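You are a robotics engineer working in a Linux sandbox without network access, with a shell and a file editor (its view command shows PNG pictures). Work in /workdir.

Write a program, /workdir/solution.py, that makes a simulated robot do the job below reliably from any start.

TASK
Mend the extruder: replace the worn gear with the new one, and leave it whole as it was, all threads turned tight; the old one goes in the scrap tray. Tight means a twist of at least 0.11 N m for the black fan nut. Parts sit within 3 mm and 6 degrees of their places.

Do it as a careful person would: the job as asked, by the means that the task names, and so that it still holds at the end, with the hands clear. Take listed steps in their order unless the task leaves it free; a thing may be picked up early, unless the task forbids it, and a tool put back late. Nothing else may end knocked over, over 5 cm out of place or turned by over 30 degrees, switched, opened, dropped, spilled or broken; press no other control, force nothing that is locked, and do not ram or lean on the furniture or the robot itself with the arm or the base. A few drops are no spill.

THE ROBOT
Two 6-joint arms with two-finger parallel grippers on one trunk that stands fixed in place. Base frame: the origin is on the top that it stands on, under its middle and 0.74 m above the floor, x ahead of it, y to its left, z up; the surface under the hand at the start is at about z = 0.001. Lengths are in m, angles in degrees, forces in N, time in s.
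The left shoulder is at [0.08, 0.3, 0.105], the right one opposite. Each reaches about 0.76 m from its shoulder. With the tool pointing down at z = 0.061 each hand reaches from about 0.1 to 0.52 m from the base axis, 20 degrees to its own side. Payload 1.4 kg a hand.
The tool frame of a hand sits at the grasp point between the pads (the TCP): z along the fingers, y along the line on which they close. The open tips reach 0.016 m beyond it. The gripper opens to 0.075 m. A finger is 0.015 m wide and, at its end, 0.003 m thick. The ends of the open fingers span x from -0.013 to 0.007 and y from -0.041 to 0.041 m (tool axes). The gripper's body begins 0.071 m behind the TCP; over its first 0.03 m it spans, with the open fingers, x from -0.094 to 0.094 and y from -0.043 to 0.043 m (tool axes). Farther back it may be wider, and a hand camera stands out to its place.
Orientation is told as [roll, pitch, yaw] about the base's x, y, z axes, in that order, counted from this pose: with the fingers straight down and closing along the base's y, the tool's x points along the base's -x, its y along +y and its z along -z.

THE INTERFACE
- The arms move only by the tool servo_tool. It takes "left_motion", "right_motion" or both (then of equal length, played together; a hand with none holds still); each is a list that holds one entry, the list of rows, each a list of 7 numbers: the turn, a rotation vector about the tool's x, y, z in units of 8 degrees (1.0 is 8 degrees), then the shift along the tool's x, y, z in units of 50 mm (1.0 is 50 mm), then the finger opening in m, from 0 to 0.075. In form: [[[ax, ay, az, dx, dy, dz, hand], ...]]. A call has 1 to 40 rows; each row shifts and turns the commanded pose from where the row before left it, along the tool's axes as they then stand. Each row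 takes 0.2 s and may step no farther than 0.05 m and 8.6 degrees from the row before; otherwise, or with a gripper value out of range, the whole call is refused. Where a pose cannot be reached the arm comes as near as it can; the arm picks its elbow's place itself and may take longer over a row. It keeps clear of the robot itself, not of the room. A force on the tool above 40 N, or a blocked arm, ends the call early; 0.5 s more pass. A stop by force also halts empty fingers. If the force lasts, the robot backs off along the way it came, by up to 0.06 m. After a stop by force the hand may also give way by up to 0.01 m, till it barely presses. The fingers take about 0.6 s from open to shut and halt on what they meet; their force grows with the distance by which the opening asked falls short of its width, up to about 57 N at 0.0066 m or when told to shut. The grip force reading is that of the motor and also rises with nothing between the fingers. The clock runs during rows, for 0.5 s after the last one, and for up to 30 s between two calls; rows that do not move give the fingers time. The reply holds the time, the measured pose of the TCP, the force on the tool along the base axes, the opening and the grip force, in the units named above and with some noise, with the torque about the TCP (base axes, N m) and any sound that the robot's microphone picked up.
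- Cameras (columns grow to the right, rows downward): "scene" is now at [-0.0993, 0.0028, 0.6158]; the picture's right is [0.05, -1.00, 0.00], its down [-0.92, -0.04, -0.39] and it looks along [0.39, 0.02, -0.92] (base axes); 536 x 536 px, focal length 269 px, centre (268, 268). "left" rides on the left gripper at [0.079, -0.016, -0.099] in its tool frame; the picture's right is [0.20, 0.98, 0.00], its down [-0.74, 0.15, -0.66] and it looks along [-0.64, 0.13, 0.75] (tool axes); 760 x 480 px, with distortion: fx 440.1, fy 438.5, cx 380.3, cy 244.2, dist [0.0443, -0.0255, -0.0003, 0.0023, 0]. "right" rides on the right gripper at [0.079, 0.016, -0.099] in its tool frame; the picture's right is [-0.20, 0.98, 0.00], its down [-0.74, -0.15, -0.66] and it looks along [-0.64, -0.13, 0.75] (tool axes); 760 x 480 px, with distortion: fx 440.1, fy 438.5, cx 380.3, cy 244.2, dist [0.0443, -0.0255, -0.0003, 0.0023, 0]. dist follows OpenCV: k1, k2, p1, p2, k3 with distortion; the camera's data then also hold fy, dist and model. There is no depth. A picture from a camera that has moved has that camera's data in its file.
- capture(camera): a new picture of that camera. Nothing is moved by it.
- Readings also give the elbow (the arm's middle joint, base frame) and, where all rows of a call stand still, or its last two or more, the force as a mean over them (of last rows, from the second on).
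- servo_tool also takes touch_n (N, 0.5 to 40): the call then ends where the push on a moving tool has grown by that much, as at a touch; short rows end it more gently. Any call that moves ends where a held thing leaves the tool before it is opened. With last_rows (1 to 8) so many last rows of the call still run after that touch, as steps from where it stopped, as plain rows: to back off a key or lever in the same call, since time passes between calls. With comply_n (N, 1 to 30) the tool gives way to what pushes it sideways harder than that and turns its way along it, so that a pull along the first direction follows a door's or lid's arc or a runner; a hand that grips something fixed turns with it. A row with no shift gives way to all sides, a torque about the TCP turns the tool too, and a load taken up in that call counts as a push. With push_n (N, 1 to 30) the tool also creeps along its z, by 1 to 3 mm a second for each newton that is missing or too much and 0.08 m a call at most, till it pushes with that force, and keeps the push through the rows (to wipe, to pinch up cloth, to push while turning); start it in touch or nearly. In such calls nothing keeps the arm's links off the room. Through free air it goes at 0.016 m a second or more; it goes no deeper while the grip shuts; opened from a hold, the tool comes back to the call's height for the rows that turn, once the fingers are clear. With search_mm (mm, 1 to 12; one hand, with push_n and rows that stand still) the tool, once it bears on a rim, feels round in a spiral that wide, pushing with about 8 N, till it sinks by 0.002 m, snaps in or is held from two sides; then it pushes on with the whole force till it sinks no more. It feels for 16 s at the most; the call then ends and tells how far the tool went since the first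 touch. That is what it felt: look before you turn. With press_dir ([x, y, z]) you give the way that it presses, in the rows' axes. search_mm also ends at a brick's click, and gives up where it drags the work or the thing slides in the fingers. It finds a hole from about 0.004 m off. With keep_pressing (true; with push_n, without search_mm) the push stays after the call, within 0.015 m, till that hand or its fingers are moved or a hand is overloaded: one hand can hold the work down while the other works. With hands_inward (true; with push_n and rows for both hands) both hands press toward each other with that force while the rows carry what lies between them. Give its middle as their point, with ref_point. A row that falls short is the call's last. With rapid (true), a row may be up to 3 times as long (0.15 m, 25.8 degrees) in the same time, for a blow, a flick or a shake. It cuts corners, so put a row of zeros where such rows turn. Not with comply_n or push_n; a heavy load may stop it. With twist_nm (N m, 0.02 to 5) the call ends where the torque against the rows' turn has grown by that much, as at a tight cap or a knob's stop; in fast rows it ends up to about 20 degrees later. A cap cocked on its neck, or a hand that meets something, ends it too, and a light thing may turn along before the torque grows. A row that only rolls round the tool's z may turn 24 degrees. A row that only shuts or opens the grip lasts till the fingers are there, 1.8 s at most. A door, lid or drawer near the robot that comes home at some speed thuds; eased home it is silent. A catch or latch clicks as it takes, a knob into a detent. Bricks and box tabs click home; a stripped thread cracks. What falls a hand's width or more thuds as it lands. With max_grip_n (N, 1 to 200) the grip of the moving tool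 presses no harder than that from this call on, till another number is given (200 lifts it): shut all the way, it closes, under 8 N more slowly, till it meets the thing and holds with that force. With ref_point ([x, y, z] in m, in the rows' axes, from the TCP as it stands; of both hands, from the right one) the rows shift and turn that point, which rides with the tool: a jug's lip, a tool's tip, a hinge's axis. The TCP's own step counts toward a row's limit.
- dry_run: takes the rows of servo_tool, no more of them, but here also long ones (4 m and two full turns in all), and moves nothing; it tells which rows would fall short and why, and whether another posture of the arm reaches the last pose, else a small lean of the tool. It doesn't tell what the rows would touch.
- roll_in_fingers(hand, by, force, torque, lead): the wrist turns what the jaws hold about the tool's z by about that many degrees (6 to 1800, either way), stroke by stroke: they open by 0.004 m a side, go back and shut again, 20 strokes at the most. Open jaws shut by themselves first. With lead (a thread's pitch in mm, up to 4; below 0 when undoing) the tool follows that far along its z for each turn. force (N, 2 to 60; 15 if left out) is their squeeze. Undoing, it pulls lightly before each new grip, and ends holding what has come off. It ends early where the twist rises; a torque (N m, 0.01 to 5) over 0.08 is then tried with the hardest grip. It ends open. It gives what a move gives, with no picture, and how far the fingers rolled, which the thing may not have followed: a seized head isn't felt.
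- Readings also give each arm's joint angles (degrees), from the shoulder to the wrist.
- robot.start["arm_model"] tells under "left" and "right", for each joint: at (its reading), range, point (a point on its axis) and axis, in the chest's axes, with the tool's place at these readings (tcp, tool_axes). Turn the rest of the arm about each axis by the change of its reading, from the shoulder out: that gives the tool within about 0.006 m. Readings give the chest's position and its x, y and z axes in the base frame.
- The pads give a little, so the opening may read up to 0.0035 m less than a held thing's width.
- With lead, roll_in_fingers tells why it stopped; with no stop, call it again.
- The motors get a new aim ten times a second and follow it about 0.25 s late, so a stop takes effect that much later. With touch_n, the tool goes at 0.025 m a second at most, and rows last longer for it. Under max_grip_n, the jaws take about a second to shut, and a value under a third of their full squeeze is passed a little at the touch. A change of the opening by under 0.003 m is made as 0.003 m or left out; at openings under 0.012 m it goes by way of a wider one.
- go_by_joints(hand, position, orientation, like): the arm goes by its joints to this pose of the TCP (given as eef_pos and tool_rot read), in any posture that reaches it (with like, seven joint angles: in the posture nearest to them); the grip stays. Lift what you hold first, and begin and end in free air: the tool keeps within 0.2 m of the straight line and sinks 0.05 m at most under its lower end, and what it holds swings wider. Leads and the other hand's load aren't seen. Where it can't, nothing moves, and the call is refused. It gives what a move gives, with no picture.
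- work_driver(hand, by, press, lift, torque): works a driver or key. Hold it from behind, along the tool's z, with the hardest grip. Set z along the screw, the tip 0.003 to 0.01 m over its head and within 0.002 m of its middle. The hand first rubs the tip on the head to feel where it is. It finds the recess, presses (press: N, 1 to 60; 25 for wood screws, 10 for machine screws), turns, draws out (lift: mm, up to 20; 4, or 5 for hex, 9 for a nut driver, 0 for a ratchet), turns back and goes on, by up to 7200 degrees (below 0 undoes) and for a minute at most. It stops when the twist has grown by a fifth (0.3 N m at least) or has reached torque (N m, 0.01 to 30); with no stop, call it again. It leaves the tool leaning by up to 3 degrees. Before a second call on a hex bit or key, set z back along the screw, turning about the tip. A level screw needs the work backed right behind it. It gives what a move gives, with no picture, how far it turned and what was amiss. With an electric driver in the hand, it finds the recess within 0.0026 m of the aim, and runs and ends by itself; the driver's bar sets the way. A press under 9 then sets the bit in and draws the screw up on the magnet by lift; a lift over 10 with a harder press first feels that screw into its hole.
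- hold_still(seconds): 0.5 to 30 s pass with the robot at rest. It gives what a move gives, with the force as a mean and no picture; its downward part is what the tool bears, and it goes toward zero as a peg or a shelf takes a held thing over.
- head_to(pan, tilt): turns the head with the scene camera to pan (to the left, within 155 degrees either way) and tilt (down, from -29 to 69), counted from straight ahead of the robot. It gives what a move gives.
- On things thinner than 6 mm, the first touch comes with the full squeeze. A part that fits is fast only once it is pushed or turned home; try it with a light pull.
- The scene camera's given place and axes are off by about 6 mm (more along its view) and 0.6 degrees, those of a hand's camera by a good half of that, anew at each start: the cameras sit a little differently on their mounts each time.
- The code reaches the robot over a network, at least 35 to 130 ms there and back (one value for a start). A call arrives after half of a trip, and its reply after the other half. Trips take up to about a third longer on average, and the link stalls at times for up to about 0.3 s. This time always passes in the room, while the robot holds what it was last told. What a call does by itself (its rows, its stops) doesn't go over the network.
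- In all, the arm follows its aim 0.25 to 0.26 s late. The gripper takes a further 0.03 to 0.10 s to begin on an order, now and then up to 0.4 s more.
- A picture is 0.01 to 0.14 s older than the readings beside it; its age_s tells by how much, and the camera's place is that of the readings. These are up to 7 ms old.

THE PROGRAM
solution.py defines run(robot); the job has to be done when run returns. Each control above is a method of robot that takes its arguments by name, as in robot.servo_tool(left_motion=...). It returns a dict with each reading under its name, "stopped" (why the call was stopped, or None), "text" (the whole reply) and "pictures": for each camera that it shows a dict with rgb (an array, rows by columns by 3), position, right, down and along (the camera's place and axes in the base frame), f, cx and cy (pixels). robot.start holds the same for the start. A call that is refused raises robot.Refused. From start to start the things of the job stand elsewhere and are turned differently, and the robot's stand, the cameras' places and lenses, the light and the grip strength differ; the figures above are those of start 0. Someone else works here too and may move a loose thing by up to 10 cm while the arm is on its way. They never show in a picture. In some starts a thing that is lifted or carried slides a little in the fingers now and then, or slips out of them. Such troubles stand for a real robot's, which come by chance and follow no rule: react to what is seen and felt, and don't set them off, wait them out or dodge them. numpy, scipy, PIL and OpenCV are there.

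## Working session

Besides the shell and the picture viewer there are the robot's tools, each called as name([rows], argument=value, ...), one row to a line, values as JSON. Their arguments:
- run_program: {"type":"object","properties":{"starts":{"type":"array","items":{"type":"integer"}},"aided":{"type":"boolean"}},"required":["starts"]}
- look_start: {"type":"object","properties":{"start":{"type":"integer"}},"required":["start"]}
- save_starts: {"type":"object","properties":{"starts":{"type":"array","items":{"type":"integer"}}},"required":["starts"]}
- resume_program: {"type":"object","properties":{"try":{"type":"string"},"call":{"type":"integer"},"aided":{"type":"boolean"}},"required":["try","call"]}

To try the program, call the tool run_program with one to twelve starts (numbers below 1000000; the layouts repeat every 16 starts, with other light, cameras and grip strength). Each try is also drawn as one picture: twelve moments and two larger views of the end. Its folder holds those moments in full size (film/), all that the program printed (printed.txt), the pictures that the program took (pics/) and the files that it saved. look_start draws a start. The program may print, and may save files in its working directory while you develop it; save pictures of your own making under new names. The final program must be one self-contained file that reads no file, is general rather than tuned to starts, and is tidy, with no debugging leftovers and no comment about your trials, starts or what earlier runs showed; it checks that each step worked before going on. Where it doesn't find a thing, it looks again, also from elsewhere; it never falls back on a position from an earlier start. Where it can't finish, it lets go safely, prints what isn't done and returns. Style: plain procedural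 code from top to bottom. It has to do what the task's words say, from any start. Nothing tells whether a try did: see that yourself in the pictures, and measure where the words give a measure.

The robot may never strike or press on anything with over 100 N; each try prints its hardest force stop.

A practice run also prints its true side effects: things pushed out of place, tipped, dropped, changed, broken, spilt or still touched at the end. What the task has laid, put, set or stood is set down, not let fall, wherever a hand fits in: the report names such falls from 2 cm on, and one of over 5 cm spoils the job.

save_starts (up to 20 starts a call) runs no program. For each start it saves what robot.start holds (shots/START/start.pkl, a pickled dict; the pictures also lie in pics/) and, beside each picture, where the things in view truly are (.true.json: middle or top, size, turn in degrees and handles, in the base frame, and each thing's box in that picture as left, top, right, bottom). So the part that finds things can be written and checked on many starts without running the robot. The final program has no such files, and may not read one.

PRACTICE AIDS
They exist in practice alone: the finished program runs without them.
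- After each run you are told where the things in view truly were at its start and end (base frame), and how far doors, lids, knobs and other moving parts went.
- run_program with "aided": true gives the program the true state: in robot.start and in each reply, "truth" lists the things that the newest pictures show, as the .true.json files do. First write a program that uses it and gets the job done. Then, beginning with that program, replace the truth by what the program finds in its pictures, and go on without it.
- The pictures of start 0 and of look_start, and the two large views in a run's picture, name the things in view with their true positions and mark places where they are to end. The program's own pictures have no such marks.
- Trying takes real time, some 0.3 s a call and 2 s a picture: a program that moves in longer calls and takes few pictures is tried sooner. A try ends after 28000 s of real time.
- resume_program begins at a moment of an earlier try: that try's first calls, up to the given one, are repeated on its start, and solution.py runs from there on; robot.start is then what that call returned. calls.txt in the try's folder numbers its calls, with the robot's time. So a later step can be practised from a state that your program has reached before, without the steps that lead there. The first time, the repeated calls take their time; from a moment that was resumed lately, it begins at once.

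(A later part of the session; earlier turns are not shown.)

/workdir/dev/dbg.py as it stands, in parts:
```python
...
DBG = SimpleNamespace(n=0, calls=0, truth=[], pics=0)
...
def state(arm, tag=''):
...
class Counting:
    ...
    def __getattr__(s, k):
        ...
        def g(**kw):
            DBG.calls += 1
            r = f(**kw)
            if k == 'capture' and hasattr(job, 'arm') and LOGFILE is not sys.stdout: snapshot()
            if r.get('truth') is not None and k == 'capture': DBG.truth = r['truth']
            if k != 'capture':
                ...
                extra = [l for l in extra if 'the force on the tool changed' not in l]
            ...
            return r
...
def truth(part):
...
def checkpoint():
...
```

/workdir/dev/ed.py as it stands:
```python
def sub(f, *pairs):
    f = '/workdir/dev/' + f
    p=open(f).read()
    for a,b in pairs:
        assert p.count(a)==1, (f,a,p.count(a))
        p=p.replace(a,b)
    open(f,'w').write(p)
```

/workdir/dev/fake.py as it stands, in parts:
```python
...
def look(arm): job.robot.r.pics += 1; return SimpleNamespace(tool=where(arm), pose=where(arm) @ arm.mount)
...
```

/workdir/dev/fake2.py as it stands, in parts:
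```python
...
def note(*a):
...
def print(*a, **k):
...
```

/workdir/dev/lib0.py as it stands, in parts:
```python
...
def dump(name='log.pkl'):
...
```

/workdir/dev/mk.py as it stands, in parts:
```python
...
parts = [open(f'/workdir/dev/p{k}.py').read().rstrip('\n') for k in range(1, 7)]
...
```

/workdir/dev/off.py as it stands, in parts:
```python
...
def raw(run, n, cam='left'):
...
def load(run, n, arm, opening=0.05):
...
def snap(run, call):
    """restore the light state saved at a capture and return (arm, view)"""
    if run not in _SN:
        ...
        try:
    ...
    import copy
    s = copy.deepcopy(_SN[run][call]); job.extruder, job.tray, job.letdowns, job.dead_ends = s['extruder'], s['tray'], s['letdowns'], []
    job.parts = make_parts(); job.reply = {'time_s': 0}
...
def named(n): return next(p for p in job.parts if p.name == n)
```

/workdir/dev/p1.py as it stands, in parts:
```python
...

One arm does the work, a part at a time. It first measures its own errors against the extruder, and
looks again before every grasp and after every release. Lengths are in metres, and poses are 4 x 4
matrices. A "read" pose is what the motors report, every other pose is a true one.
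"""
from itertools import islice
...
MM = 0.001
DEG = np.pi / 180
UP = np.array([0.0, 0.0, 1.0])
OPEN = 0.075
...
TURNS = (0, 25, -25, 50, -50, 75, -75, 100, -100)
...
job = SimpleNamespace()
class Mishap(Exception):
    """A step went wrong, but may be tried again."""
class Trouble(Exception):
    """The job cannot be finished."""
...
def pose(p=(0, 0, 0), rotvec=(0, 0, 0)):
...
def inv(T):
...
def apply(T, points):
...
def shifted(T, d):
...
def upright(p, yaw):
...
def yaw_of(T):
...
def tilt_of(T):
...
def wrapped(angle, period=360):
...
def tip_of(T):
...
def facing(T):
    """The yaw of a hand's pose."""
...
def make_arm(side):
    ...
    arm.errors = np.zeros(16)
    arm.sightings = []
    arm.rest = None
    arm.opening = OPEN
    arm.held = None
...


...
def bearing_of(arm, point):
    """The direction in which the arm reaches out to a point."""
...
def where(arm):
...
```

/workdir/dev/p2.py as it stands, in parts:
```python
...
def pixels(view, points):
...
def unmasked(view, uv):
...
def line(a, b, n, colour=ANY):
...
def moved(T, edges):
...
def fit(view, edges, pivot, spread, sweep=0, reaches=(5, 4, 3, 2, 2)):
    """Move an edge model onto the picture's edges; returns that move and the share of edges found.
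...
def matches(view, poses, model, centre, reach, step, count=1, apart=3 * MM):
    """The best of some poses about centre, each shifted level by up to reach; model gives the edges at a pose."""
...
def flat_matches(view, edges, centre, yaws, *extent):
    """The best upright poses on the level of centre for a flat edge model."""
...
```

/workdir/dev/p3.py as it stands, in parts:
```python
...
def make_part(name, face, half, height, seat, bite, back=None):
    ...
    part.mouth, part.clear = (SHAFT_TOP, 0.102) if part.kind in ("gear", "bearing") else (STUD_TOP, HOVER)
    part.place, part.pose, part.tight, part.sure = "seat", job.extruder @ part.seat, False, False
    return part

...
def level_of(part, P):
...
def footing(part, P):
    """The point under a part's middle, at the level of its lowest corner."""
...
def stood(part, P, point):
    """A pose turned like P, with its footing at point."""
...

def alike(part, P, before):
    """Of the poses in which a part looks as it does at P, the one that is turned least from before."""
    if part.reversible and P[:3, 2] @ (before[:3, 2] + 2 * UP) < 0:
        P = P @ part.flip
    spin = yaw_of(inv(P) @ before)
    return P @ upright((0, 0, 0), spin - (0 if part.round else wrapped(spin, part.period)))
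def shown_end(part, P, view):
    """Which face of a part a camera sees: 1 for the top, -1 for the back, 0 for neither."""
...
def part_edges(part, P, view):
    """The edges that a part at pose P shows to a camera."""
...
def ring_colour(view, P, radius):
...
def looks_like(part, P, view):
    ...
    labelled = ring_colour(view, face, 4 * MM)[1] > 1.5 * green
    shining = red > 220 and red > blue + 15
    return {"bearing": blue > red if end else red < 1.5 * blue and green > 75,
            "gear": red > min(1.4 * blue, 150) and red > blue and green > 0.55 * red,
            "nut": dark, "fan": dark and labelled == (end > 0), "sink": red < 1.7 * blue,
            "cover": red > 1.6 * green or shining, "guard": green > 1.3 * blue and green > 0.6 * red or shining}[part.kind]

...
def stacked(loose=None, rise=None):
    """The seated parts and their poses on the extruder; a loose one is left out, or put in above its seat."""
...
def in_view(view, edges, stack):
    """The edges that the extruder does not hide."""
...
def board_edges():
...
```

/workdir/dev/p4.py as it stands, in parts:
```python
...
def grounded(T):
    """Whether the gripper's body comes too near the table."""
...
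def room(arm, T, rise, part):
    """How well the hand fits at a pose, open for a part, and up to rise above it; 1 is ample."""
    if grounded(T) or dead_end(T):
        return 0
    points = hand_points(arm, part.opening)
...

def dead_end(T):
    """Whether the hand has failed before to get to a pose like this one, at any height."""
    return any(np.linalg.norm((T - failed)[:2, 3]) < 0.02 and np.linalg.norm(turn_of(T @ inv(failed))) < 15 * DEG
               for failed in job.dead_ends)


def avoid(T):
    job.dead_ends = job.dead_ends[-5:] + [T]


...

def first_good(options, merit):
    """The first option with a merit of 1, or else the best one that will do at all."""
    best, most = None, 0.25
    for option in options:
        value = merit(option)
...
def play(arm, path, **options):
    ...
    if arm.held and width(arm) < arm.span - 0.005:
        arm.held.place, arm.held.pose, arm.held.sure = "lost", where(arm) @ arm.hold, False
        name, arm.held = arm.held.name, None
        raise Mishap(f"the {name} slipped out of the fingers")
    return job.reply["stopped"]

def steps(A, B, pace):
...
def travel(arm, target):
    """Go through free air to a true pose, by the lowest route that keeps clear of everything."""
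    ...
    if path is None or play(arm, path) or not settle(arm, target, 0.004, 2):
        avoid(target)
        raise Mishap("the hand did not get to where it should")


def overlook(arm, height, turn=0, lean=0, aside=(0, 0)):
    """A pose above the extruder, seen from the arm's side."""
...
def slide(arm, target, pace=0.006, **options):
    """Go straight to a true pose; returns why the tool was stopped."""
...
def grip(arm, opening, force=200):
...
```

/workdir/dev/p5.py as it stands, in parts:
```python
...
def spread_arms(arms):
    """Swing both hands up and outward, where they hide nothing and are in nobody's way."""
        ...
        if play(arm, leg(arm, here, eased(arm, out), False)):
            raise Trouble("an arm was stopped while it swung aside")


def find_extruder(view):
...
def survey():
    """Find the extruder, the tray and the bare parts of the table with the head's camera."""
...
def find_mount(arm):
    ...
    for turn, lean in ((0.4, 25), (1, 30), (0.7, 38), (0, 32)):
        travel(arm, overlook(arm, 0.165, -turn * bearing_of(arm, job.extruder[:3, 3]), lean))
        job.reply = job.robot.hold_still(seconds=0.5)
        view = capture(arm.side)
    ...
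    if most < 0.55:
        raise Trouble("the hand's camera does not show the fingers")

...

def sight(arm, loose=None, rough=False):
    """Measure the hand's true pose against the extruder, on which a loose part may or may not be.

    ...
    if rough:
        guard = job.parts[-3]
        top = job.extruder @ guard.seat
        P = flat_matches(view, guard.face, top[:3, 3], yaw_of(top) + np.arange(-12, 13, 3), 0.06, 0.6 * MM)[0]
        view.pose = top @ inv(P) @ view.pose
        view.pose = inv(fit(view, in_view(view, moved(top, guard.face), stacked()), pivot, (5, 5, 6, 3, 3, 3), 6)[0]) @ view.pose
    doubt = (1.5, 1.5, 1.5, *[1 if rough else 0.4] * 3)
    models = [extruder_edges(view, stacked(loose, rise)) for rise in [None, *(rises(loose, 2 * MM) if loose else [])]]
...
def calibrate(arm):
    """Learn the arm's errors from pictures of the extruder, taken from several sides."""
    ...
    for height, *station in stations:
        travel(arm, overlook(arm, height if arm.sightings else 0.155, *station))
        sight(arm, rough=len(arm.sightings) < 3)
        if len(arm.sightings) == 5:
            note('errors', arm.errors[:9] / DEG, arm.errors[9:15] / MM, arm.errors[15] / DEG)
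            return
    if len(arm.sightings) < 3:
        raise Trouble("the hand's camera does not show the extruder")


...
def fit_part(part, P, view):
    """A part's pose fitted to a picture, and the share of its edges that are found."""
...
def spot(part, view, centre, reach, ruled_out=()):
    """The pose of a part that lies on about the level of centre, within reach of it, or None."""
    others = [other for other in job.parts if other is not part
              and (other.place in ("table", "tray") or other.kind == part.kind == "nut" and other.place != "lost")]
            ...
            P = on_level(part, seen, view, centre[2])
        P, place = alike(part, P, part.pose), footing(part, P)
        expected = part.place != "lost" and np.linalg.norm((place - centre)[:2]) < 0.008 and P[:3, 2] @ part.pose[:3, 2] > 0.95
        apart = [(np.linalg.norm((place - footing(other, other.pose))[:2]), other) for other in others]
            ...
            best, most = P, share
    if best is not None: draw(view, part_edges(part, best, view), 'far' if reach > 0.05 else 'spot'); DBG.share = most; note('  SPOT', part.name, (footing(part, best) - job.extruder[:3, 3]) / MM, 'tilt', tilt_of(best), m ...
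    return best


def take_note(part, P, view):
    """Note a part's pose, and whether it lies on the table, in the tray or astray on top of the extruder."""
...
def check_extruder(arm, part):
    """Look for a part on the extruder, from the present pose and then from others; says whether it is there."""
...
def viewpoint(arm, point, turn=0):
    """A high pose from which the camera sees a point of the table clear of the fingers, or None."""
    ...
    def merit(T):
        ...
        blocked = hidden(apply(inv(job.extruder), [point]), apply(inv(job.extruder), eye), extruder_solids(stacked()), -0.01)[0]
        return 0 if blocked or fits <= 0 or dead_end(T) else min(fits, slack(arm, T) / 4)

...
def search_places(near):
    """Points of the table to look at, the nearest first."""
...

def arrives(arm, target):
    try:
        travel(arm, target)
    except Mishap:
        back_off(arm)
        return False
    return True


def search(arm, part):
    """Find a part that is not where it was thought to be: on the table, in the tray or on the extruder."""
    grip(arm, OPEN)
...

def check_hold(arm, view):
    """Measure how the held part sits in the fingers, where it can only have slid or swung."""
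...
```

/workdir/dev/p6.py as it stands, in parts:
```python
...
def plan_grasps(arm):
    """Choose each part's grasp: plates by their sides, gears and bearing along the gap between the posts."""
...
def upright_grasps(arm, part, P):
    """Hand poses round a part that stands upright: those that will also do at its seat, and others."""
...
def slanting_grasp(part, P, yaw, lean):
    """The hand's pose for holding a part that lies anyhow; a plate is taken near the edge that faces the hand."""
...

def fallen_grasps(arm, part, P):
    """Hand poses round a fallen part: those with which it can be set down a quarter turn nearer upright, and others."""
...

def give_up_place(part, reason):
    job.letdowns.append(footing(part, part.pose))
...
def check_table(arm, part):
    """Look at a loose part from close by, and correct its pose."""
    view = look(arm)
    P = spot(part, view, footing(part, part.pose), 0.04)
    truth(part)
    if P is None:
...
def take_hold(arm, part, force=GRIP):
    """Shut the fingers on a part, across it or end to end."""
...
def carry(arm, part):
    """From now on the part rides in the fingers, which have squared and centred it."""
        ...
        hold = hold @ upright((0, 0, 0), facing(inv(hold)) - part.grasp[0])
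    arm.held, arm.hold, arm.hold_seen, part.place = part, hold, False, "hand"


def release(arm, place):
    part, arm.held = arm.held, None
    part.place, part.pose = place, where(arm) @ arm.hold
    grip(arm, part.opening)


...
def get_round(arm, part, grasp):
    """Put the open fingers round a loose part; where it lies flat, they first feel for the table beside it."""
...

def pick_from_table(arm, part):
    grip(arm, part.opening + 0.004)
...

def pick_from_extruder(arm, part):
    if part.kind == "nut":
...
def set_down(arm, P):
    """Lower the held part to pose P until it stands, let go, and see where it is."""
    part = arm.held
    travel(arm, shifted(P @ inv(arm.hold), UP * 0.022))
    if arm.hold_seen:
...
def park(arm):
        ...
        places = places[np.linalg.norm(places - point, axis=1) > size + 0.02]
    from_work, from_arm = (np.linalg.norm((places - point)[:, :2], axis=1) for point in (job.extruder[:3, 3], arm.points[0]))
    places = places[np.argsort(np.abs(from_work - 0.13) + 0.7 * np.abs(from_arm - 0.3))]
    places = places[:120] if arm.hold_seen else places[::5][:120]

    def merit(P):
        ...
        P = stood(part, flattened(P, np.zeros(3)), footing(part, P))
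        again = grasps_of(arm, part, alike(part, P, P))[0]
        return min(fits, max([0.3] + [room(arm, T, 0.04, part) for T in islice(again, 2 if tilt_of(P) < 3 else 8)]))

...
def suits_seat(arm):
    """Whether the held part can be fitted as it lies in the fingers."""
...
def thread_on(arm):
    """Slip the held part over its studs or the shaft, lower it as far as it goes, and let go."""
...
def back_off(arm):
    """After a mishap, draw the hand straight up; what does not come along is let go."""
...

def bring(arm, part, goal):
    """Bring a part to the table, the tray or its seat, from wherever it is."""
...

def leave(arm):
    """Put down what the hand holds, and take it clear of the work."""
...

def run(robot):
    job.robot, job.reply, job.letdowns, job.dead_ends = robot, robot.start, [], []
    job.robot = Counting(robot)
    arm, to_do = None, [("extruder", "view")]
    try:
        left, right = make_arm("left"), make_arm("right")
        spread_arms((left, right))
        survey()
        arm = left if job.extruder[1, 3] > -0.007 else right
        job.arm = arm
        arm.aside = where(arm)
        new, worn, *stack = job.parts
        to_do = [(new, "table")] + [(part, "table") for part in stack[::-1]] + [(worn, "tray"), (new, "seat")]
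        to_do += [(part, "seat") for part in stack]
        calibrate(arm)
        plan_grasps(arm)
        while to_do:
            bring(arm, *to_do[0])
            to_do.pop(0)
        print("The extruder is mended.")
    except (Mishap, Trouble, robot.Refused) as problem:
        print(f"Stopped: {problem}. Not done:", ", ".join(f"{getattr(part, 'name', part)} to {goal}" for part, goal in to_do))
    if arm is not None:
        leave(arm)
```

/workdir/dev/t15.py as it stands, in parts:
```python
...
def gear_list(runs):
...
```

View /workdir/pics/m.png

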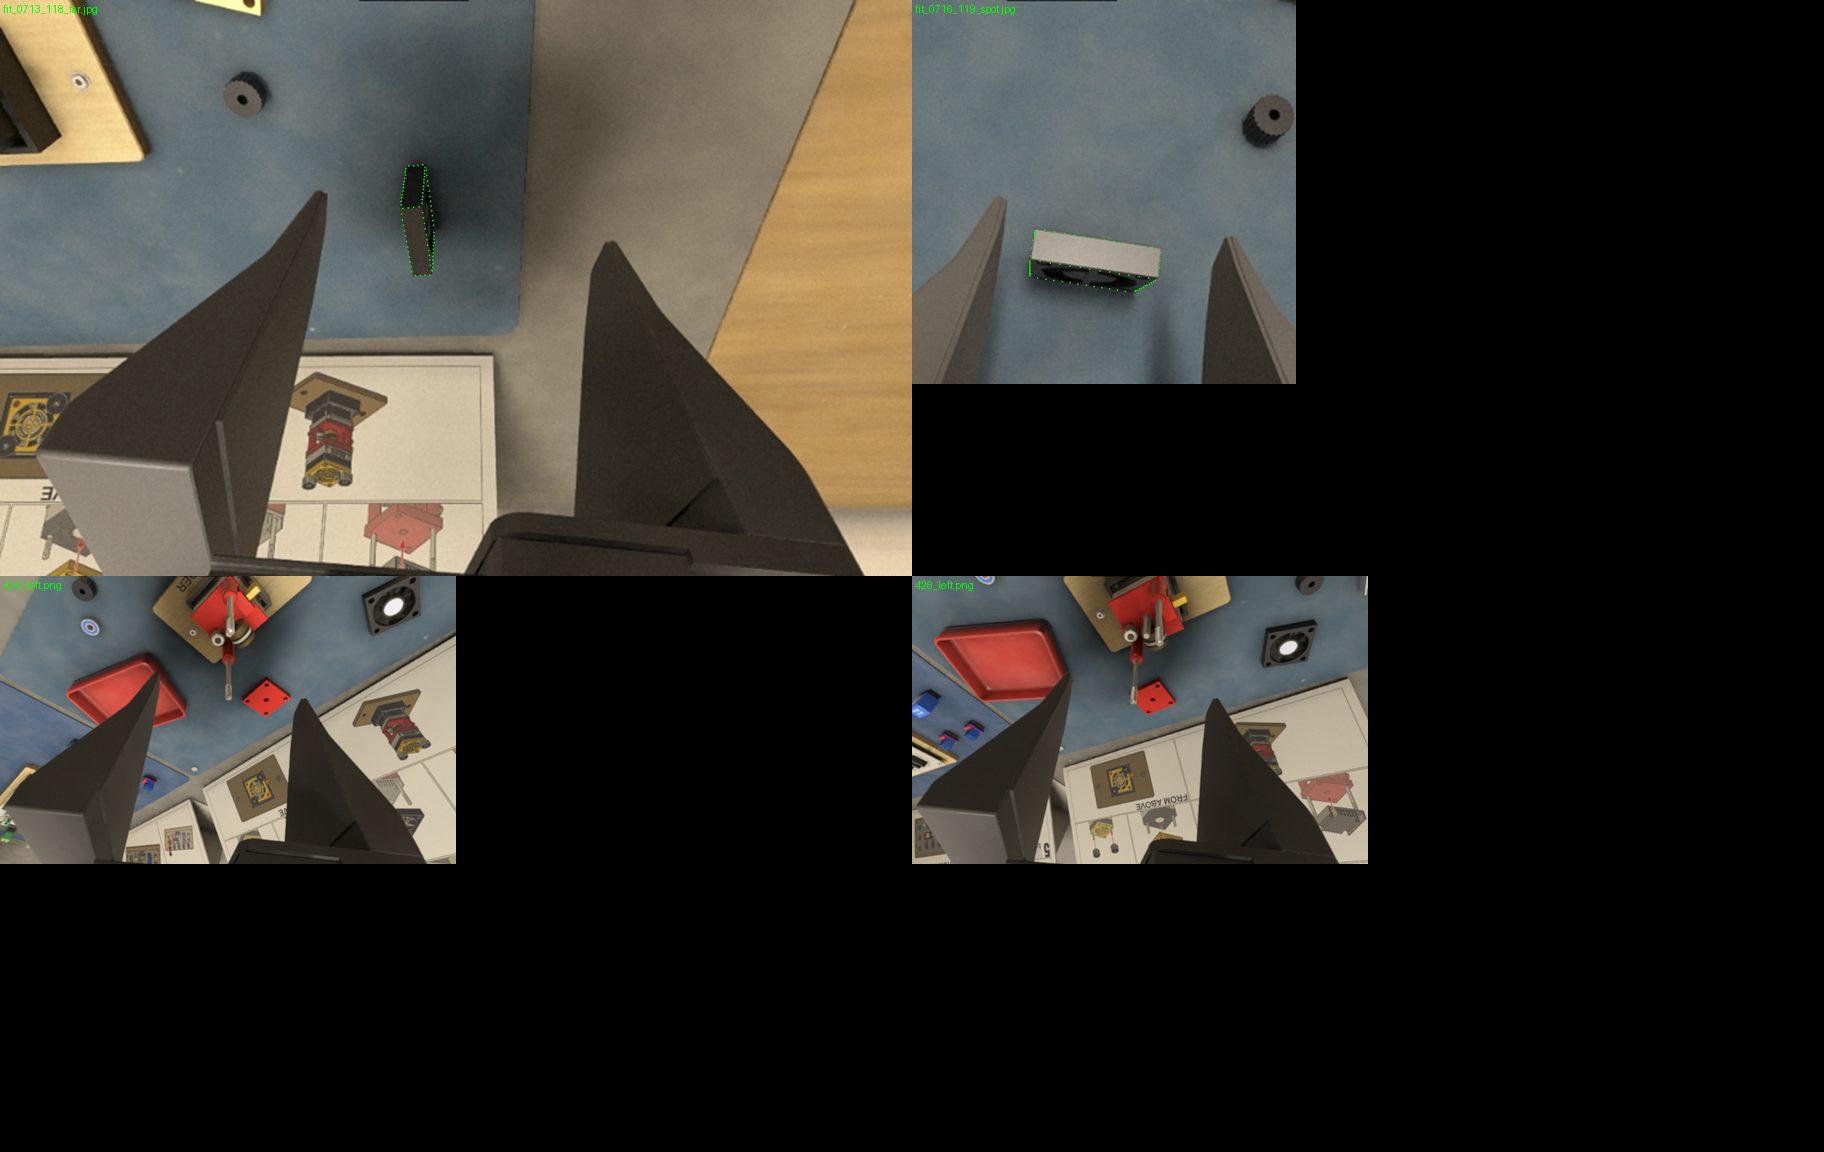

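```bash
cd /workdir/dev; cat > t16.py <<'EOF'
from t15 import *
runs = sorted(os.path.basename(d) for d in glob.glob('/workdir/runs/01[345]_*'))
out = []
for run in runs:
    seen = set()
    for _, call, name, c, yaw, tilt in gear_list([run]):
        key = (name, tuple((c / .01).round()), call // 3)
        if key in seen: continue
        seen.add(key)
        try: arm, view = snap(run, call)
        except Exception: continue
        part = named(name); p = c + job.extruder[:3, 3]
        if not unmasked(view, pixels(view, p)): continue
        if tilt > 20:
            poses = [stood(part, upright(p, y) @ pose(rotvec=(0, np.pi / 2, 0)), p - UP * .00865) for y in range(0, 180, 15)]
            P = matches(view, poses, lambda P: part_edges(part, P, view), p, .02, .0006)[0]
        else: P = flat_matches(view, part.face, p - UP * .007, [0], .02, .0006)[0]
        P, share = fit_part(part, P, view); P = alike(part, P, P)
        if share < .65: continue
        end = shown_end(part, P, view)
        face = P @ pose(part.middle * (1 + end)) if end else shifted(view.pose, apply(P, part.middle) - view.pose[:3, 3])
        col = ring_colour(view, face, (4 if not end else 5.4) * MM)
        fing = np.median(view.smooth[330:375][view.free[330:375] == 0], axis=0) + 3
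        out.append((run, call, name, end, tilt, c, col, fing, share))
pickle.dump(out, open('gearcol.pkl', 'wb')); print(len(out))
EOF
time python3 t16.py; cat > _t.py <<'EOF'
import pickle, numpy as np, cv2
out = pickle.load(open('gearcol.pkl', 'rb'))
im = np.full((500, 1500, 3), 255, np.uint8)
for run, call, name, end, tilt, c, col, fing, share in out:
    r, g, b = np.log(col); R, G, B = np.log(col / fing)
    k = ((255, 0, 0) if name[0] == 'n' else (0, 0, 255))
    for j, (x, y) in enumerate(((r - b, (r - g) * 2 + .2), (R - B, (R - G) * 2 + .2), (r - b, col[0] / 200))):
        cv2.circle(im, (int(j * 500 + 20 + x * 280), int(480 - y * 330)), 2 if end else 4, k, 1)
for j in range(3):
    for x in np.arange(0, 1.7, .2): cv2.line(im, (int(j * 500 + 20 + x * 280), 0), (int(j * 500 + 20 + x * 280), 500), (200, 200, 200)); cv2.putText(im, '%.1f' % x, (int(j * 500 + 10 + x * 280), 495), 0, .35, (0, 0, 0))
cv2.imwrite('../pics/m.png', im)
EOF
python3 _t.py
```

```text
512
real	0m32.223s
user	0m29.412s
sys	0m1.582s
```

View /workdir/pics/m.png

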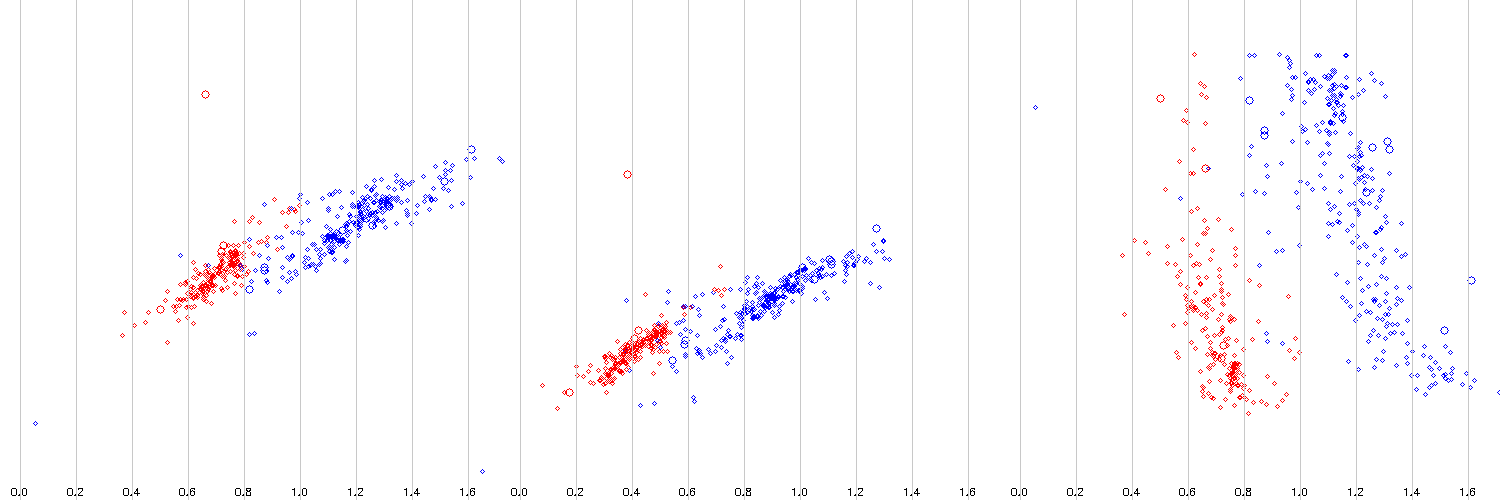

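```bash
cd /workdir/dev && cat > _t.py <<'EOF'
import pickle, numpy as np
from scipy.optimize import minimize
np.set_printoptions(precision=2, suppress=True)
out = pickle.load(open('gearcol.pkl', 'rb'))
y = np.array([1 if o[2][0] == 'n' else -1 for o in out]); C = np.array([o[6] for o in out]); F = np.array([o[7] for o in out])
L, LF = np.log(C), np.log(F)
for nm, X in (('gb', np.c_[L[:, 1] - L[:, 2]]), ('gb,g', np.c_[L[:, 1] - L[:, 2], C[:, 1] / 200]), ('g-b lin', np.c_[C[:, 1], C[:, 2]] / 50), ('gb,g,f', np.c_[L[:, 1] - L[:, 2], C[:, 1] / 200, LF[:, 1] - LF[:, 2]]), ('rb,r,f', np.c_[L[:, 0] - L[:, 2], C[:, 0] / 200, LF[:, 0] - LF[:, 2]]), ('rb,r', np.c_[L[:, 0] - L[:, 2], C[:, 0] / 200])):
    A = np.c_[X, np.ones(len(X))]
    w = minimize(lambda w: np.minimum(np.logaddexp(0, -y * (A @ w)), 3).sum() + .003 * (w[:-1] ** 2).sum(), np.linalg.lstsq(A, y, rcond=None)[0] * 3).x
    s = A @ w / abs(w[0]); print(nm, w / abs(w[0]), 'wrong', (y * s < 0).sum(), 'new pct', np.percentile(s[y > 0], [1, 3, 10, 50]), 'worn', np.percentile(s[y < 0], [50, 90, 97, 99]))
    if nm == 'gb,g':
        for o, v, yy in zip(out, s, y):
            if yy * v < .04: print('   ', o[0], o[1], o[2], o[3], o[4], (o[5] * 1000).round(), o[6].round(), o[7].round(), round(o[8], 2), round(v, 2))
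EOF
python3 _t.py
```

```text
gb [ 1.   -0.64] wrong 19 new pct [-0.08 -0.01  0.08  0.26] worn [-0.15 -0.07  0.01  0.04]
gb,g [ 1.    0.28 -0.77] wrong 6 new pct [-0.04  0.02  0.18  0.32] worn [-0.17 -0.09 -0.03 -0.01]
    013_start33 402 new gear 1.0 0.0 [ 0.  0. 62.] [189. 151.  96.] [49. 43. 36.] 0.92 -0.11
    013_start34 438 new gear 1.0 0.0 [ 0.  0. 62.] [173. 139.  78.] [51. 47. 41.] 0.76 0.0
    013_start39 354 worn gear 1.0 0.0 [-91. -84.   9.] [232. 191. 119.] [66. 58. 46.] 0.9 -0.03
    013_start39 358 worn gear 1.0 0.0 [-91. -84.   9.] [239. 197. 124.] [70. 61. 48.] 0.92 -0.03
    013_start39 382 worn gear 1.0 0.0 [-91. -84.   9.] [240. 199. 126.] [90. 81. 68.] 0.91 -0.04
    013_start39 416 worn gear 1.0 0.0 [-91. -84.   9.] [258. 219. 138.] [67. 60. 50.] 0.88 -0.0
    013_start46 516 new gear 1.0 0.0 [ 0. -0. 62.] [197. 151.  87.] [49. 43. 35.] 0.96 -0.0
    013_start56 409 new gear 1.0 0.0 [ 0.  0. 62.] [171. 134.  96.] [46. 43. 38.] 0.84 -0.25
    014_start25 20 new gear 1.0 0.0 [-113. -110.    9.] [226. 229. 213.] [43. 40. 36.] 0.96 -0.38
    014_start36 658 new gear 1.0 0.0 [-66. -22.   9.] [138. 106.  55.] [54. 49. 37.] 0.99 0.02
    015_start67 510 new gear 1.0 90.0 [-51. -14.  10.] [84. 69. 35.] [59. 53. 44.] 0.95 0.01
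    015_start67 526 new gear 1.0 90.0 [-51. -14.  10.] [89. 72. 37.] [62. 55. 46.] 0.95 0.01
    015_start67 616 new gear 1.0 0.0 [ 0. -0. 62.] [174. 126.  73.] [52. 46. 37.] 0.82 -0.04
    015_start68 399 new gear 1.0 0.0 [-66. -22.   9.] [130. 102.  55.] [43. 40. 33.] 0.96 -0.01
    015_start71 387 worn gear -1.0 90.0 [ -5. -38.  19.] [78. 57. 29.] [56. 50. 43.] 0.89 -0.01
    015_start71 392 worn gear -1.0 90.0 [ -5. -38.  19.] [74. 54. 28.] [55. 48. 42.] 0.87 -0.02
    015_start71 400 worn gear -1.0 90.0 [ -5. -38.  19.] [86. 63. 32.] [64. 56. 49.] 0.87 -0.01
    015_start71 405 worn gear -1.0 90.0 [ -5. -38.  19.] [79. 58. 30.] [58. 51. 45.] 0.85 -0.04
    015_start71 434 worn gear -1.0 90.0 [ -5. -38.  19.] [111.  82.  43.] [50. 43. 35.] 0.79 -0.0
g-b lin [ 1.   -1.53 -0.31] wrong 4 new pct [0.   0.07 0.16 0.57] worn [-0.22 -0.15 -0.08 -0.05]
gb,g,f [ 1.    0.28  0.08 -0.79] wrong 7 new pct [-0.04  0.03  0.18  0.32] worn [-0.17 -0.09 -0.03 -0.01]
rb,r,f [ 1.    0.37 -0.23 -1.06] wrong 10 new pct [-0.08  0.04  0.21  0.41] worn [-0.24 -0.12 -0.03  0.02]
rb,r [ 1.    0.37 -1.13] wrong 11 new pct [-0.09  0.04  0.22  0.39] worn [-0.24 -0.11 -0.03  0.01]
```

```bash
cd /workdir && mkdir -p bak/v015 && cp dev/p?.py bak/v015/ && cd dev && cat > _e.py <<'EOF'
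from ed import sub
sub('p1.py',
('''    arm.sightings = []
''', '''    arm.sightings = []
    arm.dead_ends = []
'''),
('''One arm does the work, a part at a time. It first measures its own errors against the extruder, and
looks again before every grasp and after every release. Lengths are in metres, and poses are 4 x 4
matrices. A "read" pose is what the motors report, every other pose is a true one.
''', '''The nearer arm does the work, a part at a time; the other one fetches what has strayed out of its reach.
An arm first measures its own errors against the extruder, and looks again before every grasp and after
every release. Lengths are in metres, and poses are 4 x 4 matrices. A "read" pose is what the motors
report, every other pose is a true one.
'''))
sub('p3.py',
('''    part.place, part.pose, part.tight, part.sure = "seat", job.extruder @ part.seat, False, False
''', '''    part.place, part.pose = "seat", job.extruder @ part.seat
    part.tight = part.sure = part.fell = False
'''),
('''def alike(part, P, before):
    """Of the poses in which a part looks as it does at P, the one that is turned least from before."""
    if part.reversible and P[:3, 2] @ (before[:3, 2] + 2 * UP) < 0:
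        P = P @ part.flip
''', '''def alike(part, P, before, edge_on=False):
    """Of the poses in which a part looks as it does at P, the one that is turned least from before."""
    if (part.reversible or edge_on) and P[:3, 2] @ (before[:3, 2] + 2 * UP * part.reversible) < 0:
        P = P @ part.flip
'''),
('''    shining = red > 220 and red > blue + 15
''', '''    shining = red > 220 and red > blue + 15
    brassy = green - 1.53 * blue
    if part.kind == "gear" and (brassy < 13 if part.name == "new gear" else brassy > 18):
        return False
'''))
sub('p4.py',
('''    if grounded(T) or dead_end(T):
''', '''    if grounded(T) or dead_end(arm, T):
'''),
('''def dead_end(T):''', '''def dead_end(arm, T):'''),
('''               for failed in job.dead_ends)


def avoid(T):
    job.dead_ends = job.dead_ends[-5:] + [T]
''', '''               for failed in arm.dead_ends)
'''),
('''        avoid(target)
''', '''        arm.dead_ends.append(target)
'''),
('''        arm.held.place, arm.held.pose, arm.held.sure = "lost", where(arm) @ arm.hold, False
        name, arm.held = arm.held.name, None
        raise Mishap(f"the {name} slipped out of the fingers")
''', '''        part, arm.held = arm.held, None
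        part.place, part.pose, part.fell = "lost", where(arm) @ arm.hold, True
        raise Mishap(f"the {part.name} slipped out of the fingers")
'''))
sub('p5.py',
('''        travel(arm, overlook(arm, 0.165, -turn * bearing_of(arm, job.extruder[:3, 3]), lean))
        job.reply''', '''        arrives(arm, overlook(arm, 0.165, -turn * bearing_of(arm, job.extruder[:3, 3]), lean))
        job.reply'''),
('''        raise Trouble("the hand's camera does not show the fingers")''', '''        raise Mishap("the hand's camera does not show the fingers")'''),
('''        guard = job.parts[-3]
        top = job.extruder @ guard.seat
        P = flat_matches(view, guard.face, top[:3, 3], yaw_of(top) + np.arange(-12, 13, 3), 0.06, 0.6 * MM)[0]
        view.pose = top @ inv(P) @ view.pose
        view.pose = inv(fit(view, in_view(view, moved(top, guard.face), stacked()), pivot, (5, 5, 6, 3, 3, 3), 6)[0]) @ view.pose
''', '''        align(view, pivot)
'''),
('''def sight(arm, loose=None, rough=False):
''', '''def align(view, pivot):
    """Correct a picture's pose roughly, by the fan guard or else by the board."""
    guard = job.parts[-3]
    base, edges = (job.extruder @ guard.seat, guard.face) if guard.place == "seat" else (job.extruder, board_edges())
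    reach, step = (0.06, 0.6 * MM) if guard.place == "seat" else (0.11, 1.2 * MM)
    P = flat_matches(view, edges, base[:3, 3], yaw_of(base) + np.arange(-12, 13, 3), reach, step)[0]
    view.pose = base @ inv(P) @ view.pose
    view.pose = inv(fit(view, in_view(view, moved(base, edges), stacked()), pivot, (5, 5, 6, 3, 3, 3), 6)[0]) @ view.pose


def sight(arm, loose=None, rough=False):
'''),
('''        travel(arm, overlook(arm, height if arm.sightings else 0.155, *station))
        sight(arm, rough=len(arm.sightings) < 3)
        if len(arm.sightings) == 5:
''', '''        if arrives(arm, overlook(arm, height if arm.sightings else 0.155, *station)):
            sight(arm, rough=len(arm.sightings) < 3)
        if len(arm.sightings) >= 5:
'''),
('''        raise Trouble("the hand's camera does not show the extruder")
''', '''        raise Mishap("the hand's camera does not show the extruder")


def switch_to(arm):
    """Go on with this arm; the other one steps aside."""
    if arm is not job.arm:
        note('SWITCH', arm.side)
        back_off(job.arm)
        travel(job.arm, job.arm.aside)
        job.arm = arm
    if len(arm.sightings) < 3:
        calibrate(arm)
'''),
('''    """The pose of a part that lies on about the level of centre, within reach of it, or None."""
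''', '''    """The pose of a part that lies on about the level of centre, within reach of it, or None; and how well it fits."""
'''),
('''        P, place = alike(part, P, part.pose), footing(part, P)
''', '''        P, place = alike(part, P, part.pose, not part.round and not shown_end(part, P, view)), footing(part, P)
'''),
('''; DBG.share = most;''', ''';'''),
('''note('  SPOT', part.name, (footing(part, best) - job.extruder[:3, 3]) / MM, 'tilt', tilt_of(best), most)
    return best
''', '''note('  SPOT', part.name, (footing(part, best) - job.extruder[:3, 3]) / MM, 'tilt', tilt_of(best), most)
    return best, most
'''),
('''fits <= 0 or dead_end(T) else''', '''fits <= 0 or dead_end(arm, T) else'''),
('''def arrives(arm, target):
    try:
        travel(arm, target)
    except Mishap:
        back_off(arm)
        return False
    return True


''', ''),
)
s = open('p5.py').read()
a, b = s.index('def search(arm, part):'), s.index('def check_hold(')
s = s[:a] + '''def sweep(arm, part, turn, ruled_out):
    """Look over the table and the top of the extruder for a part; says whether it was found."""
    grip(arm, OPEN)
    top = max([0.055] + [P[2, 3] + other.height for other, P in stacked() if not other.round])
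    heights = [apply(job.extruder, UP * level) for level in np.arange(top, max(part.mouth, top) + 0.002, 0.018)]
    looks = [(viewpoint(arm, point, turn), [point], 0.13) for point in search_places(part.pose[:3, 3])]
    looks.insert(1 if part.fell else 5, (overlook(arm, 0.15, turn, 8), heights, 0.06))
    best, most = None, 0
    for T, centres, reach in looks:
        if most < 0.8 and T is not None and arrives(arm, T):
            view = look(arm)
            truth(part)
            for centre in centres:
                P, share = spot(part, view, centre, reach, ruled_out)
                if P is not None and share > most:
                    best, most = (P, view), share
    if best:
        take_note(part, *best)
    return best is not None


def search(part):
    """Find a part that is not where it was thought to be: on the table, in the tray or on the extruder."""
    first, second = sorted(job.arms, key=lambda arm: arm is not job.arm)
    part.sure = False
    switch_to(first)
    grip(first, OPEN)
    if np.linalg.norm((part.pose - job.extruder)[:2, 3]) < 0.04 and check_extruder(first, part):
        return
    for arm, turn, ruled_out in ((first, 0, job.letdowns), (first, 50, job.letdowns), (second, 0, job.letdowns), (first, -50, ())):
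        switch_to(arm)
        if sweep(arm, part, turn, ruled_out):
            return
    raise Trouble(f"the {part.name} is nowhere to be seen")


''' + s[b:]
open('p5.py', 'w').write(s)
sub('p4.py', ('''def overlook(arm''', '''def arrives(arm, target):
    try:
        travel(arm, target)
    except Mishap:
        back_off(arm)
        return False
    return True


def overlook(arm'''))

s = open('p6.py').read()
a, b = s.index('def fallen_grasps('), s.index('def give_up_place(')
s = s[:a] + '''def slanting_grasps(arm, part, P):
    if not part.round:
        yaws = [np.arctan2(y, x) / DEG + turn for x, y, z in P[:3, :3].T if abs(z) < 0.4 for turn in (90, -90)]
    elif abs(P[2, 2]) < 0.98:
        yaws = np.arctan2(P[1, 2], P[0, 2]) / DEG + np.array([0, 180, 90, -90, 20, -20, 160, -160])
    else:
        yaws = bearing_of(arm, P[:3, 3]) + np.array(TURNS)
    return (slanting_grasp(part, P, yaw, lean) for lean in (0, -12, 12, -24, 24, -34, 34, -40, 40, -48, 48) for yaw in yaws)


def grasps_of(arm, part, P):
    """Sets of hand poses round a part. With the first, it can be fitted or set down a quarter turn nearer upright."""
    if tilt_of(P) < 3:
        return *upright_grasps(arm, part, P), slanting_grasps(arm, part, P)

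    def askew(T):
        angle = tilt_of(inv(P @ part.flip) @ T)
        return round(min(angle, 180 - angle) if part.reversible else angle)

    poses = list(slanting_grasps(arm, part, P))
    return sorted((T for T in poses if askew(T) < (57 if tilt_of(P) < 120 else 143)), key=askew), poses


def plan_pick(part):
    """The arm and its hand's pose for picking up a loose part; in a tight spot, the fingers may be stopped short."""
    for short, least in ((0, 0.5), (0, 0.25), (0.008, 0.25)):
        for arm in sorted(job.arms, key=lambda arm: len(arm.dead_ends) // 3):
            for options in grasps_of(arm, part, part.pose):
                best = first_good(options, lambda T: room(arm, shifted(T, UP * short), 0.035, part), least)
                if best is not None:
                    return arm, best
    forget_dead_ends()
    give_up_place(part, f"the fingers cannot get at the {part.name}")


def forget_dead_ends():
    for arm in job.arms:
        arm.dead_ends.clear()


''' + s[b:]
a, b = s.index('def pick_from_table('), s.index('def pick_from_extruder(')
s = s[:a] + '''def pick_loose(part):
    """Pick up a part from wherever it lies, with the arm that can get at it."""
    for _ in range(3):
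        arm, T = plan_pick(part)
        switch_to(arm)
        grip(arm, part.opening + 0.004)
        grasp, believed = inv(part.pose) @ T, part.pose
        note('PICK', arm.side, part.name, part.place, 'tilt', tilt_of(part.pose), 'hand', wrapped(facing(T) - bearing_of(arm, T[:3, 3])), np.arcsin(T[2, 0]) / DEG)
        try:
            travel(arm, shifted(T, UP * 0.035))
            check_table(arm, part)
            if steps(believed, part.pose, 0.008) < 1:
                get_round(arm, part, grasp)
                state(arm, 'round ' + part.name)
                take_hold(arm, part)
                break
        except Mishap:
            if not dead_end(arm, T):
                arm.dead_ends.append(T)
            raise
    else:
        arm.dead_ends.append(T)
        raise Mishap(f"the {part.name} looks different each time")
    rise = max(0.012, part.clear - level_of(part, part.pose)) if part.place == "astray" else 0.012
    carry(arm, part)
    slide(arm, shifted(where(arm), UP * rise), touch_n=15)
    if tilt_of(part.pose) < 3:
        check_hold(arm, look(arm))


''' + s[b:]
a, b = s.index('def bring('), s.index('def leave(')
s = s[:a] + '''def in_place(part, goal):
    """Whether a part is at its goal for good: set down there, not fallen, and tight if it is a nut."""
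    if goal == "seat" and part.kind == "nut":
        return part.tight
    return part.place == goal and (goal == "table" or not part.fell)


def bring(part, goal):
    """Bring a part to the table, the tray or its seat, from wherever it is."""
    main = job.arms[0]
    for attempt in range(24):
        try:
            if part.place == "lost":
                search(part)
            if part.place in ("seat", "threaded") and not in_place(part, goal):
                switch_to(main)
                (screw_on if goal == "seat" and part.kind == "nut" else pick_from_extruder)(main, part)
            elif part.place != "hand" and not in_place(part, goal):
                pick_loose(part)
            if part.place == "hand":
                if goal == "seat" and job.arm is main and attempt % 4 != 3 and suits_seat(main):
                    thread_on(main)
                else:
                    (scrap if goal == "tray" else park)(job.arm)
            if in_place(part, goal):
                note('DONE', part.name, goal); checkpoint()
                return
        except Mishap as mishap:
            print(f"{mishap}; trying again")
            note('MISHAP', str(mishap))
            back_off(job.arm)
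    raise Trouble(f"the {part.name} could not be brought to the {goal}")


''' + s[b:]
a = s.index('def run(robot):')
s = s[:a] + '''def run(robot):
    job.robot, job.reply, job.letdowns, job.arm = robot, robot.start, [], None
    job.robot = Counting(robot)
    to_do = [("extruder", "view")]
    try:
        left, right = make_arm("left"), make_arm("right")
        spread_arms((left, right))
        survey()
        job.arms = (left, right) if job.extruder[1, 3] > -0.007 else (right, left)
        job.arm = job.arms[0]
        new, worn, *stack = job.parts
        to_do = [(new, "table")] + [(part, "table") for part in stack[::-1]] + [(worn, "tray"), (new, "seat")]
        to_do += [(part, "seat") for part in stack]
        calibrate(job.arm)
        plan_grasps(job.arm)
        while to_do:
            bring(*to_do[0])
            to_do.pop(0)
        print("The extruder is mended.")
    except (Mishap, Trouble, robot.Refused) as problem:
        print(f"Stopped: {problem}. Not done:", ", ".join(f"{getattr(part, 'name', part)} to {goal}" for part, goal in to_do))
    if job.arm is not None:
        leave(job.arm)
'''
open('p6.py', 'w').write(s)
sub('p6.py',
('''    P = spot(part, view, footing(part, part.pose), 0.04)
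''', '''    P = spot(part, view, footing(part, part.pose), 0.04)[0]
'''),
('''    arm.held, arm.hold, arm.hold_seen, part.place = part, hold, False, "hand"
''', '''    arm.held, arm.hold, arm.hold_seen = part, hold, False
    part.place, part.fell = "hand", False
    forget_dead_ends()
'''),
('''        search(arm, part)
''', '''        search(part)
'''),
('''    part = arm.held
    size = part.half''', '''    part, main = arm.held, job.arms[0]
    size = part.half'''),
('''    from_work, from_arm = (np.linalg.norm((places - point)[:, :2], axis=1) for point in (job.extruder[:3, 3], arm.points[0]))
    places = places[np.argsort(np.abs(from_work - 0.13) + 0.7 * np.abs(from_arm - 0.3))]
    places = places[:120] if arm.hold_seen else places[::5][:120]
''', '''    from_work, from_main, from_arm = (np.linalg.norm((places - point)[:, :2], axis=1)
                                      for point in (job.extruder[:3, 3], main.points[0], arm.points[0]))
    awkward = np.maximum(0.21 - places[:, 0], 0) + np.maximum(from_arm - 0.38, 0)
    places = places[np.argsort(np.abs(from_work - 0.13) + 0.7 * np.abs(from_main - 0.3) + awkward)]
    places = places[:120] if arm.hold_seen and arm is main else places[::5][:120]
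'''),
('''        again = grasps_of(arm, part, alike(part, P, P))[0]
        return min(fits, max([0.3] + [room(arm, T, 0.04, part)''', '''        again = grasps_of(main, part, alike(part, P, P))[0]
        return min(fits, max([0.3] + [room(main, T, 0.04, part)'''))
sub('p4.py',
('''def first_good(options, merit):
    """The first option with a merit of 1, or else the best one that will do at all."""
    best, most = None, 0.25
''', '''def first_good(options, merit, least=0.25):
    """The first option with a merit of 1, or else the best one that will do at all."""
    best, most = None, least
'''))
sub('p5.py', ('''            raise Trouble("an arm was stopped while it swung aside")
''', '''            raise Trouble("an arm was stopped while it swung aside")
        arm.aside = where(arm)
'''))
sub('mk.py', (''' or l.strip() == 'job.arm = arm\'''', ''))
EOF
python3 _e.py; grep -n "dead_ends\|avoid(" p?.py | head -30; grep -n "def sweep\|sweep" p?.py | head -20
```

```text
p1.py:152:    arm.dead_ends = []
p4.py:68:               for failed in arm.dead_ends)
p4.py:164:        arm.dead_ends.append(target)
p6.py:71:        for arm in sorted(job.arms, key=lambda arm: len(arm.dead_ends) // 3):
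p6.py:76:    forget_dead_ends()
p6.py:80:def forget_dead_ends():
p6.py:82:        arm.dead_ends.clear()
p6.py:129:    forget_dead_ends()
p6.py:210:                arm.dead_ends.append(T)
p6.py:213:        arm.dead_ends.append(T)
p2.py:169:def fit(view, edges, pivot, spread, sweep=0, reaches=(5, 4, 3, 2, 2)):
p2.py:173:    pivot), and sweep the pixels by which it may be off as a whole.
p2.py:186:    if sweep:
p2.py:188:        span = np.arange(-sweep, sweep + 0.1, 1.5)
p5.py:126:    fits = [fit(view, edges, pivot, doubt, sweep, reaches) for edges in models
p5.py:127:            for sweep, reaches in ((0, (9, 6, 4, 3, 2, 2)), (9, (6, 4, 3, 2, 2)))]
p5.py:288:def sweep(arm, part, turn, ruled_out):
p5.py:319:        if sweep(arm, part, turn, ruled_out):
```

```bash
cd /workdir/dev && sed -i 's/def sweep(arm, part, turn, ruled_out)/def scan(arm, part, turn, ruled_out)/; s/if sweep(arm, part, turn, ruled_out)/if scan(arm, part, turn, ruled_out)/' p5.py && sed -i "s/job.extruder, job.tray, job.letdowns, job.dead_ends = s\['extruder'\], s\['tray'\], s\['letdowns'\], \[\]/job.extruder, job.tray, job.letdowns = s['extruder'], s['tray'], s['letdowns']/" off.py && sed -i "s/hasattr(job, 'arm') and LOGFILE/getattr(job, 'arm', None) is not None and LOGFILE/" dbg.py && cat > t17.py <<'EOF'
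# rough alignment by the board, from the raw readings
from off import *
import off, re
off.note = off.draw = lambda *a: None
res = []
for run in sorted(os.path.basename(d) for d in glob.glob('/workdir/runs/015_*')):
    calls = [int(m[1]) for l in open(f'/workdir/runs/{run}/log.txt') if (m := re.match(r'\[(\d+) \d+\] sight', l))]
    n = 0
    for call in calls[8::3]:
        arm, view = snap(run, call)
        if arm.held or job.parts[-3].place == 'seat' or tip_of(view.tool)[2] < .125: continue
        job.robot = SimpleNamespace(capture=lambda camera: {'pictures': {camera: raw(run, call, camera)}})
        ref = view.tool
        arm.errors, arm.rest, arm.sightings = np.zeros(16), None, []
        raw_err = (tip_of(look(arm).tool) - tip_of(ref)) / MM
        v = sight(arm, rough=True)
        e = None if v is None else np.linalg.norm(tip_of(v.tool) - tip_of(ref)) / MM
        print(run[-2:], call, [p.name for p, _ in stacked()][-1:], raw_err.round(), e and round(e, 1), end=' | '); n += 1
        if n == 4: break
    print()
EOF
time python3 t17.py
```

```text
64 270 ['fan'] [ -0. -20.   3.] None | 64 340 ['bearing'] [  0. -20.   1.] 1.5 | 64 453 [] [  1. -20.   2.] None | 64 483 ['new gear'] [  1. -20.   1.] None | 
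65 307 ['heat sink'] [ 4. -6.  0.] 9.4 | 65 375 ['worn gear'] [ 4. -7.  2.] None | 65 437 [] [ 1. -7. -0.] 1.4 | 65 545 ['new gear'] [ 2. -8.  3.] None | 
66 319 ['cover'] [-2. -0.  1.] None | 66 370 ['worn gear'] [-4.  0.  1.] 1.1 | 66 414 [] [-3. -0.  1.] 0.6 | 66 594 ['cover'] [-1.  1.  1.] 1.1 | 
67 274 ['fan'] [-8. -3.  2.] 1.0 | 67 298 ['heat sink'] [-9. -4.  3.] None | 67 327 ['cover'] [-9. -4.  2.] None | 67 371 ['bearing'] [-7. -4.  1.] None | 
68 271 ['fan'] [-8. -0.  1.] 0.7 | 68 343 ['bearing'] [-9. -1. -1.] 1.9 | 68 511 [] [-11.   1.  -2.] 0.5 | 68 569 ['new gear'] [-10.  -0.  -2.] 0.7 | 
70 269 ['fan'] [-2. -6. -0.] 0.8 | 70 332 ['bearing'] [-2. -7. -1.] 0.6 | 70 407 [] [-1. -6. -1.] 0.9 | 70 606 ['bearing'] [-2. -5. -1.] None | 
71 264 ['fan'] [ 5. -8. -0.] 0.7 | 71 329 ['bearing'] [  5. -10.  -1.] 1.3 | 71 353 ['worn gear'] [  6. -11.   1.] None | 71 362 ['worn gear'] [  5. -12.  -1.] 0.3 | 
72 274 ['fan'] [ 2.  1. -0.] 1.3 | 72 316 ['heat sink'] [ 3.  1. -1.] 0.9 | 72 530 ['cover'] [ 2.  1. -1.] 0.2 | 
73 264 ['fan'] [ 9. -8.  0.] 0.2 | 73 342 ['bearing'] [ 8. -8. -1.] 2.1 | 73 420 [] [ 8. -8. -1.] 2.4 | 73 453 ['new gear'] [ 9. -9. -2.] 0.8 | 
76 270 ['fan'] [-2. 13.  1.] 1.0 | 76 335 ['bearing'] [-3. 12. -0.] None | 76 341 ['bearing'] [-2. 11. -0.] None | 76 394 ['bearing'] [-1. 11.  1.] 0.9 | 
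77 269 ['fan'] [-5.  4. -1.] 1.2 | 77 311 ['heat sink'] [-5.  4. -4.] None | 77 383 ['worn gear'] [-4.  4. -2.] None | 77 460 [] [-4.  1. -4.] None | 
79 263 ['fan'] [ 7. -5.  0.] 0.9 | 79 333 ['bearing'] [ 7. -6. -1.] 0.8 | 79 380 [] [ 9. -5.  0.] 0.7 | 79 422 [] [ 7. -6.  0.] 1.4 | 
real	0m8.107s
user	0m7.716s
sys	0m0.363s
```

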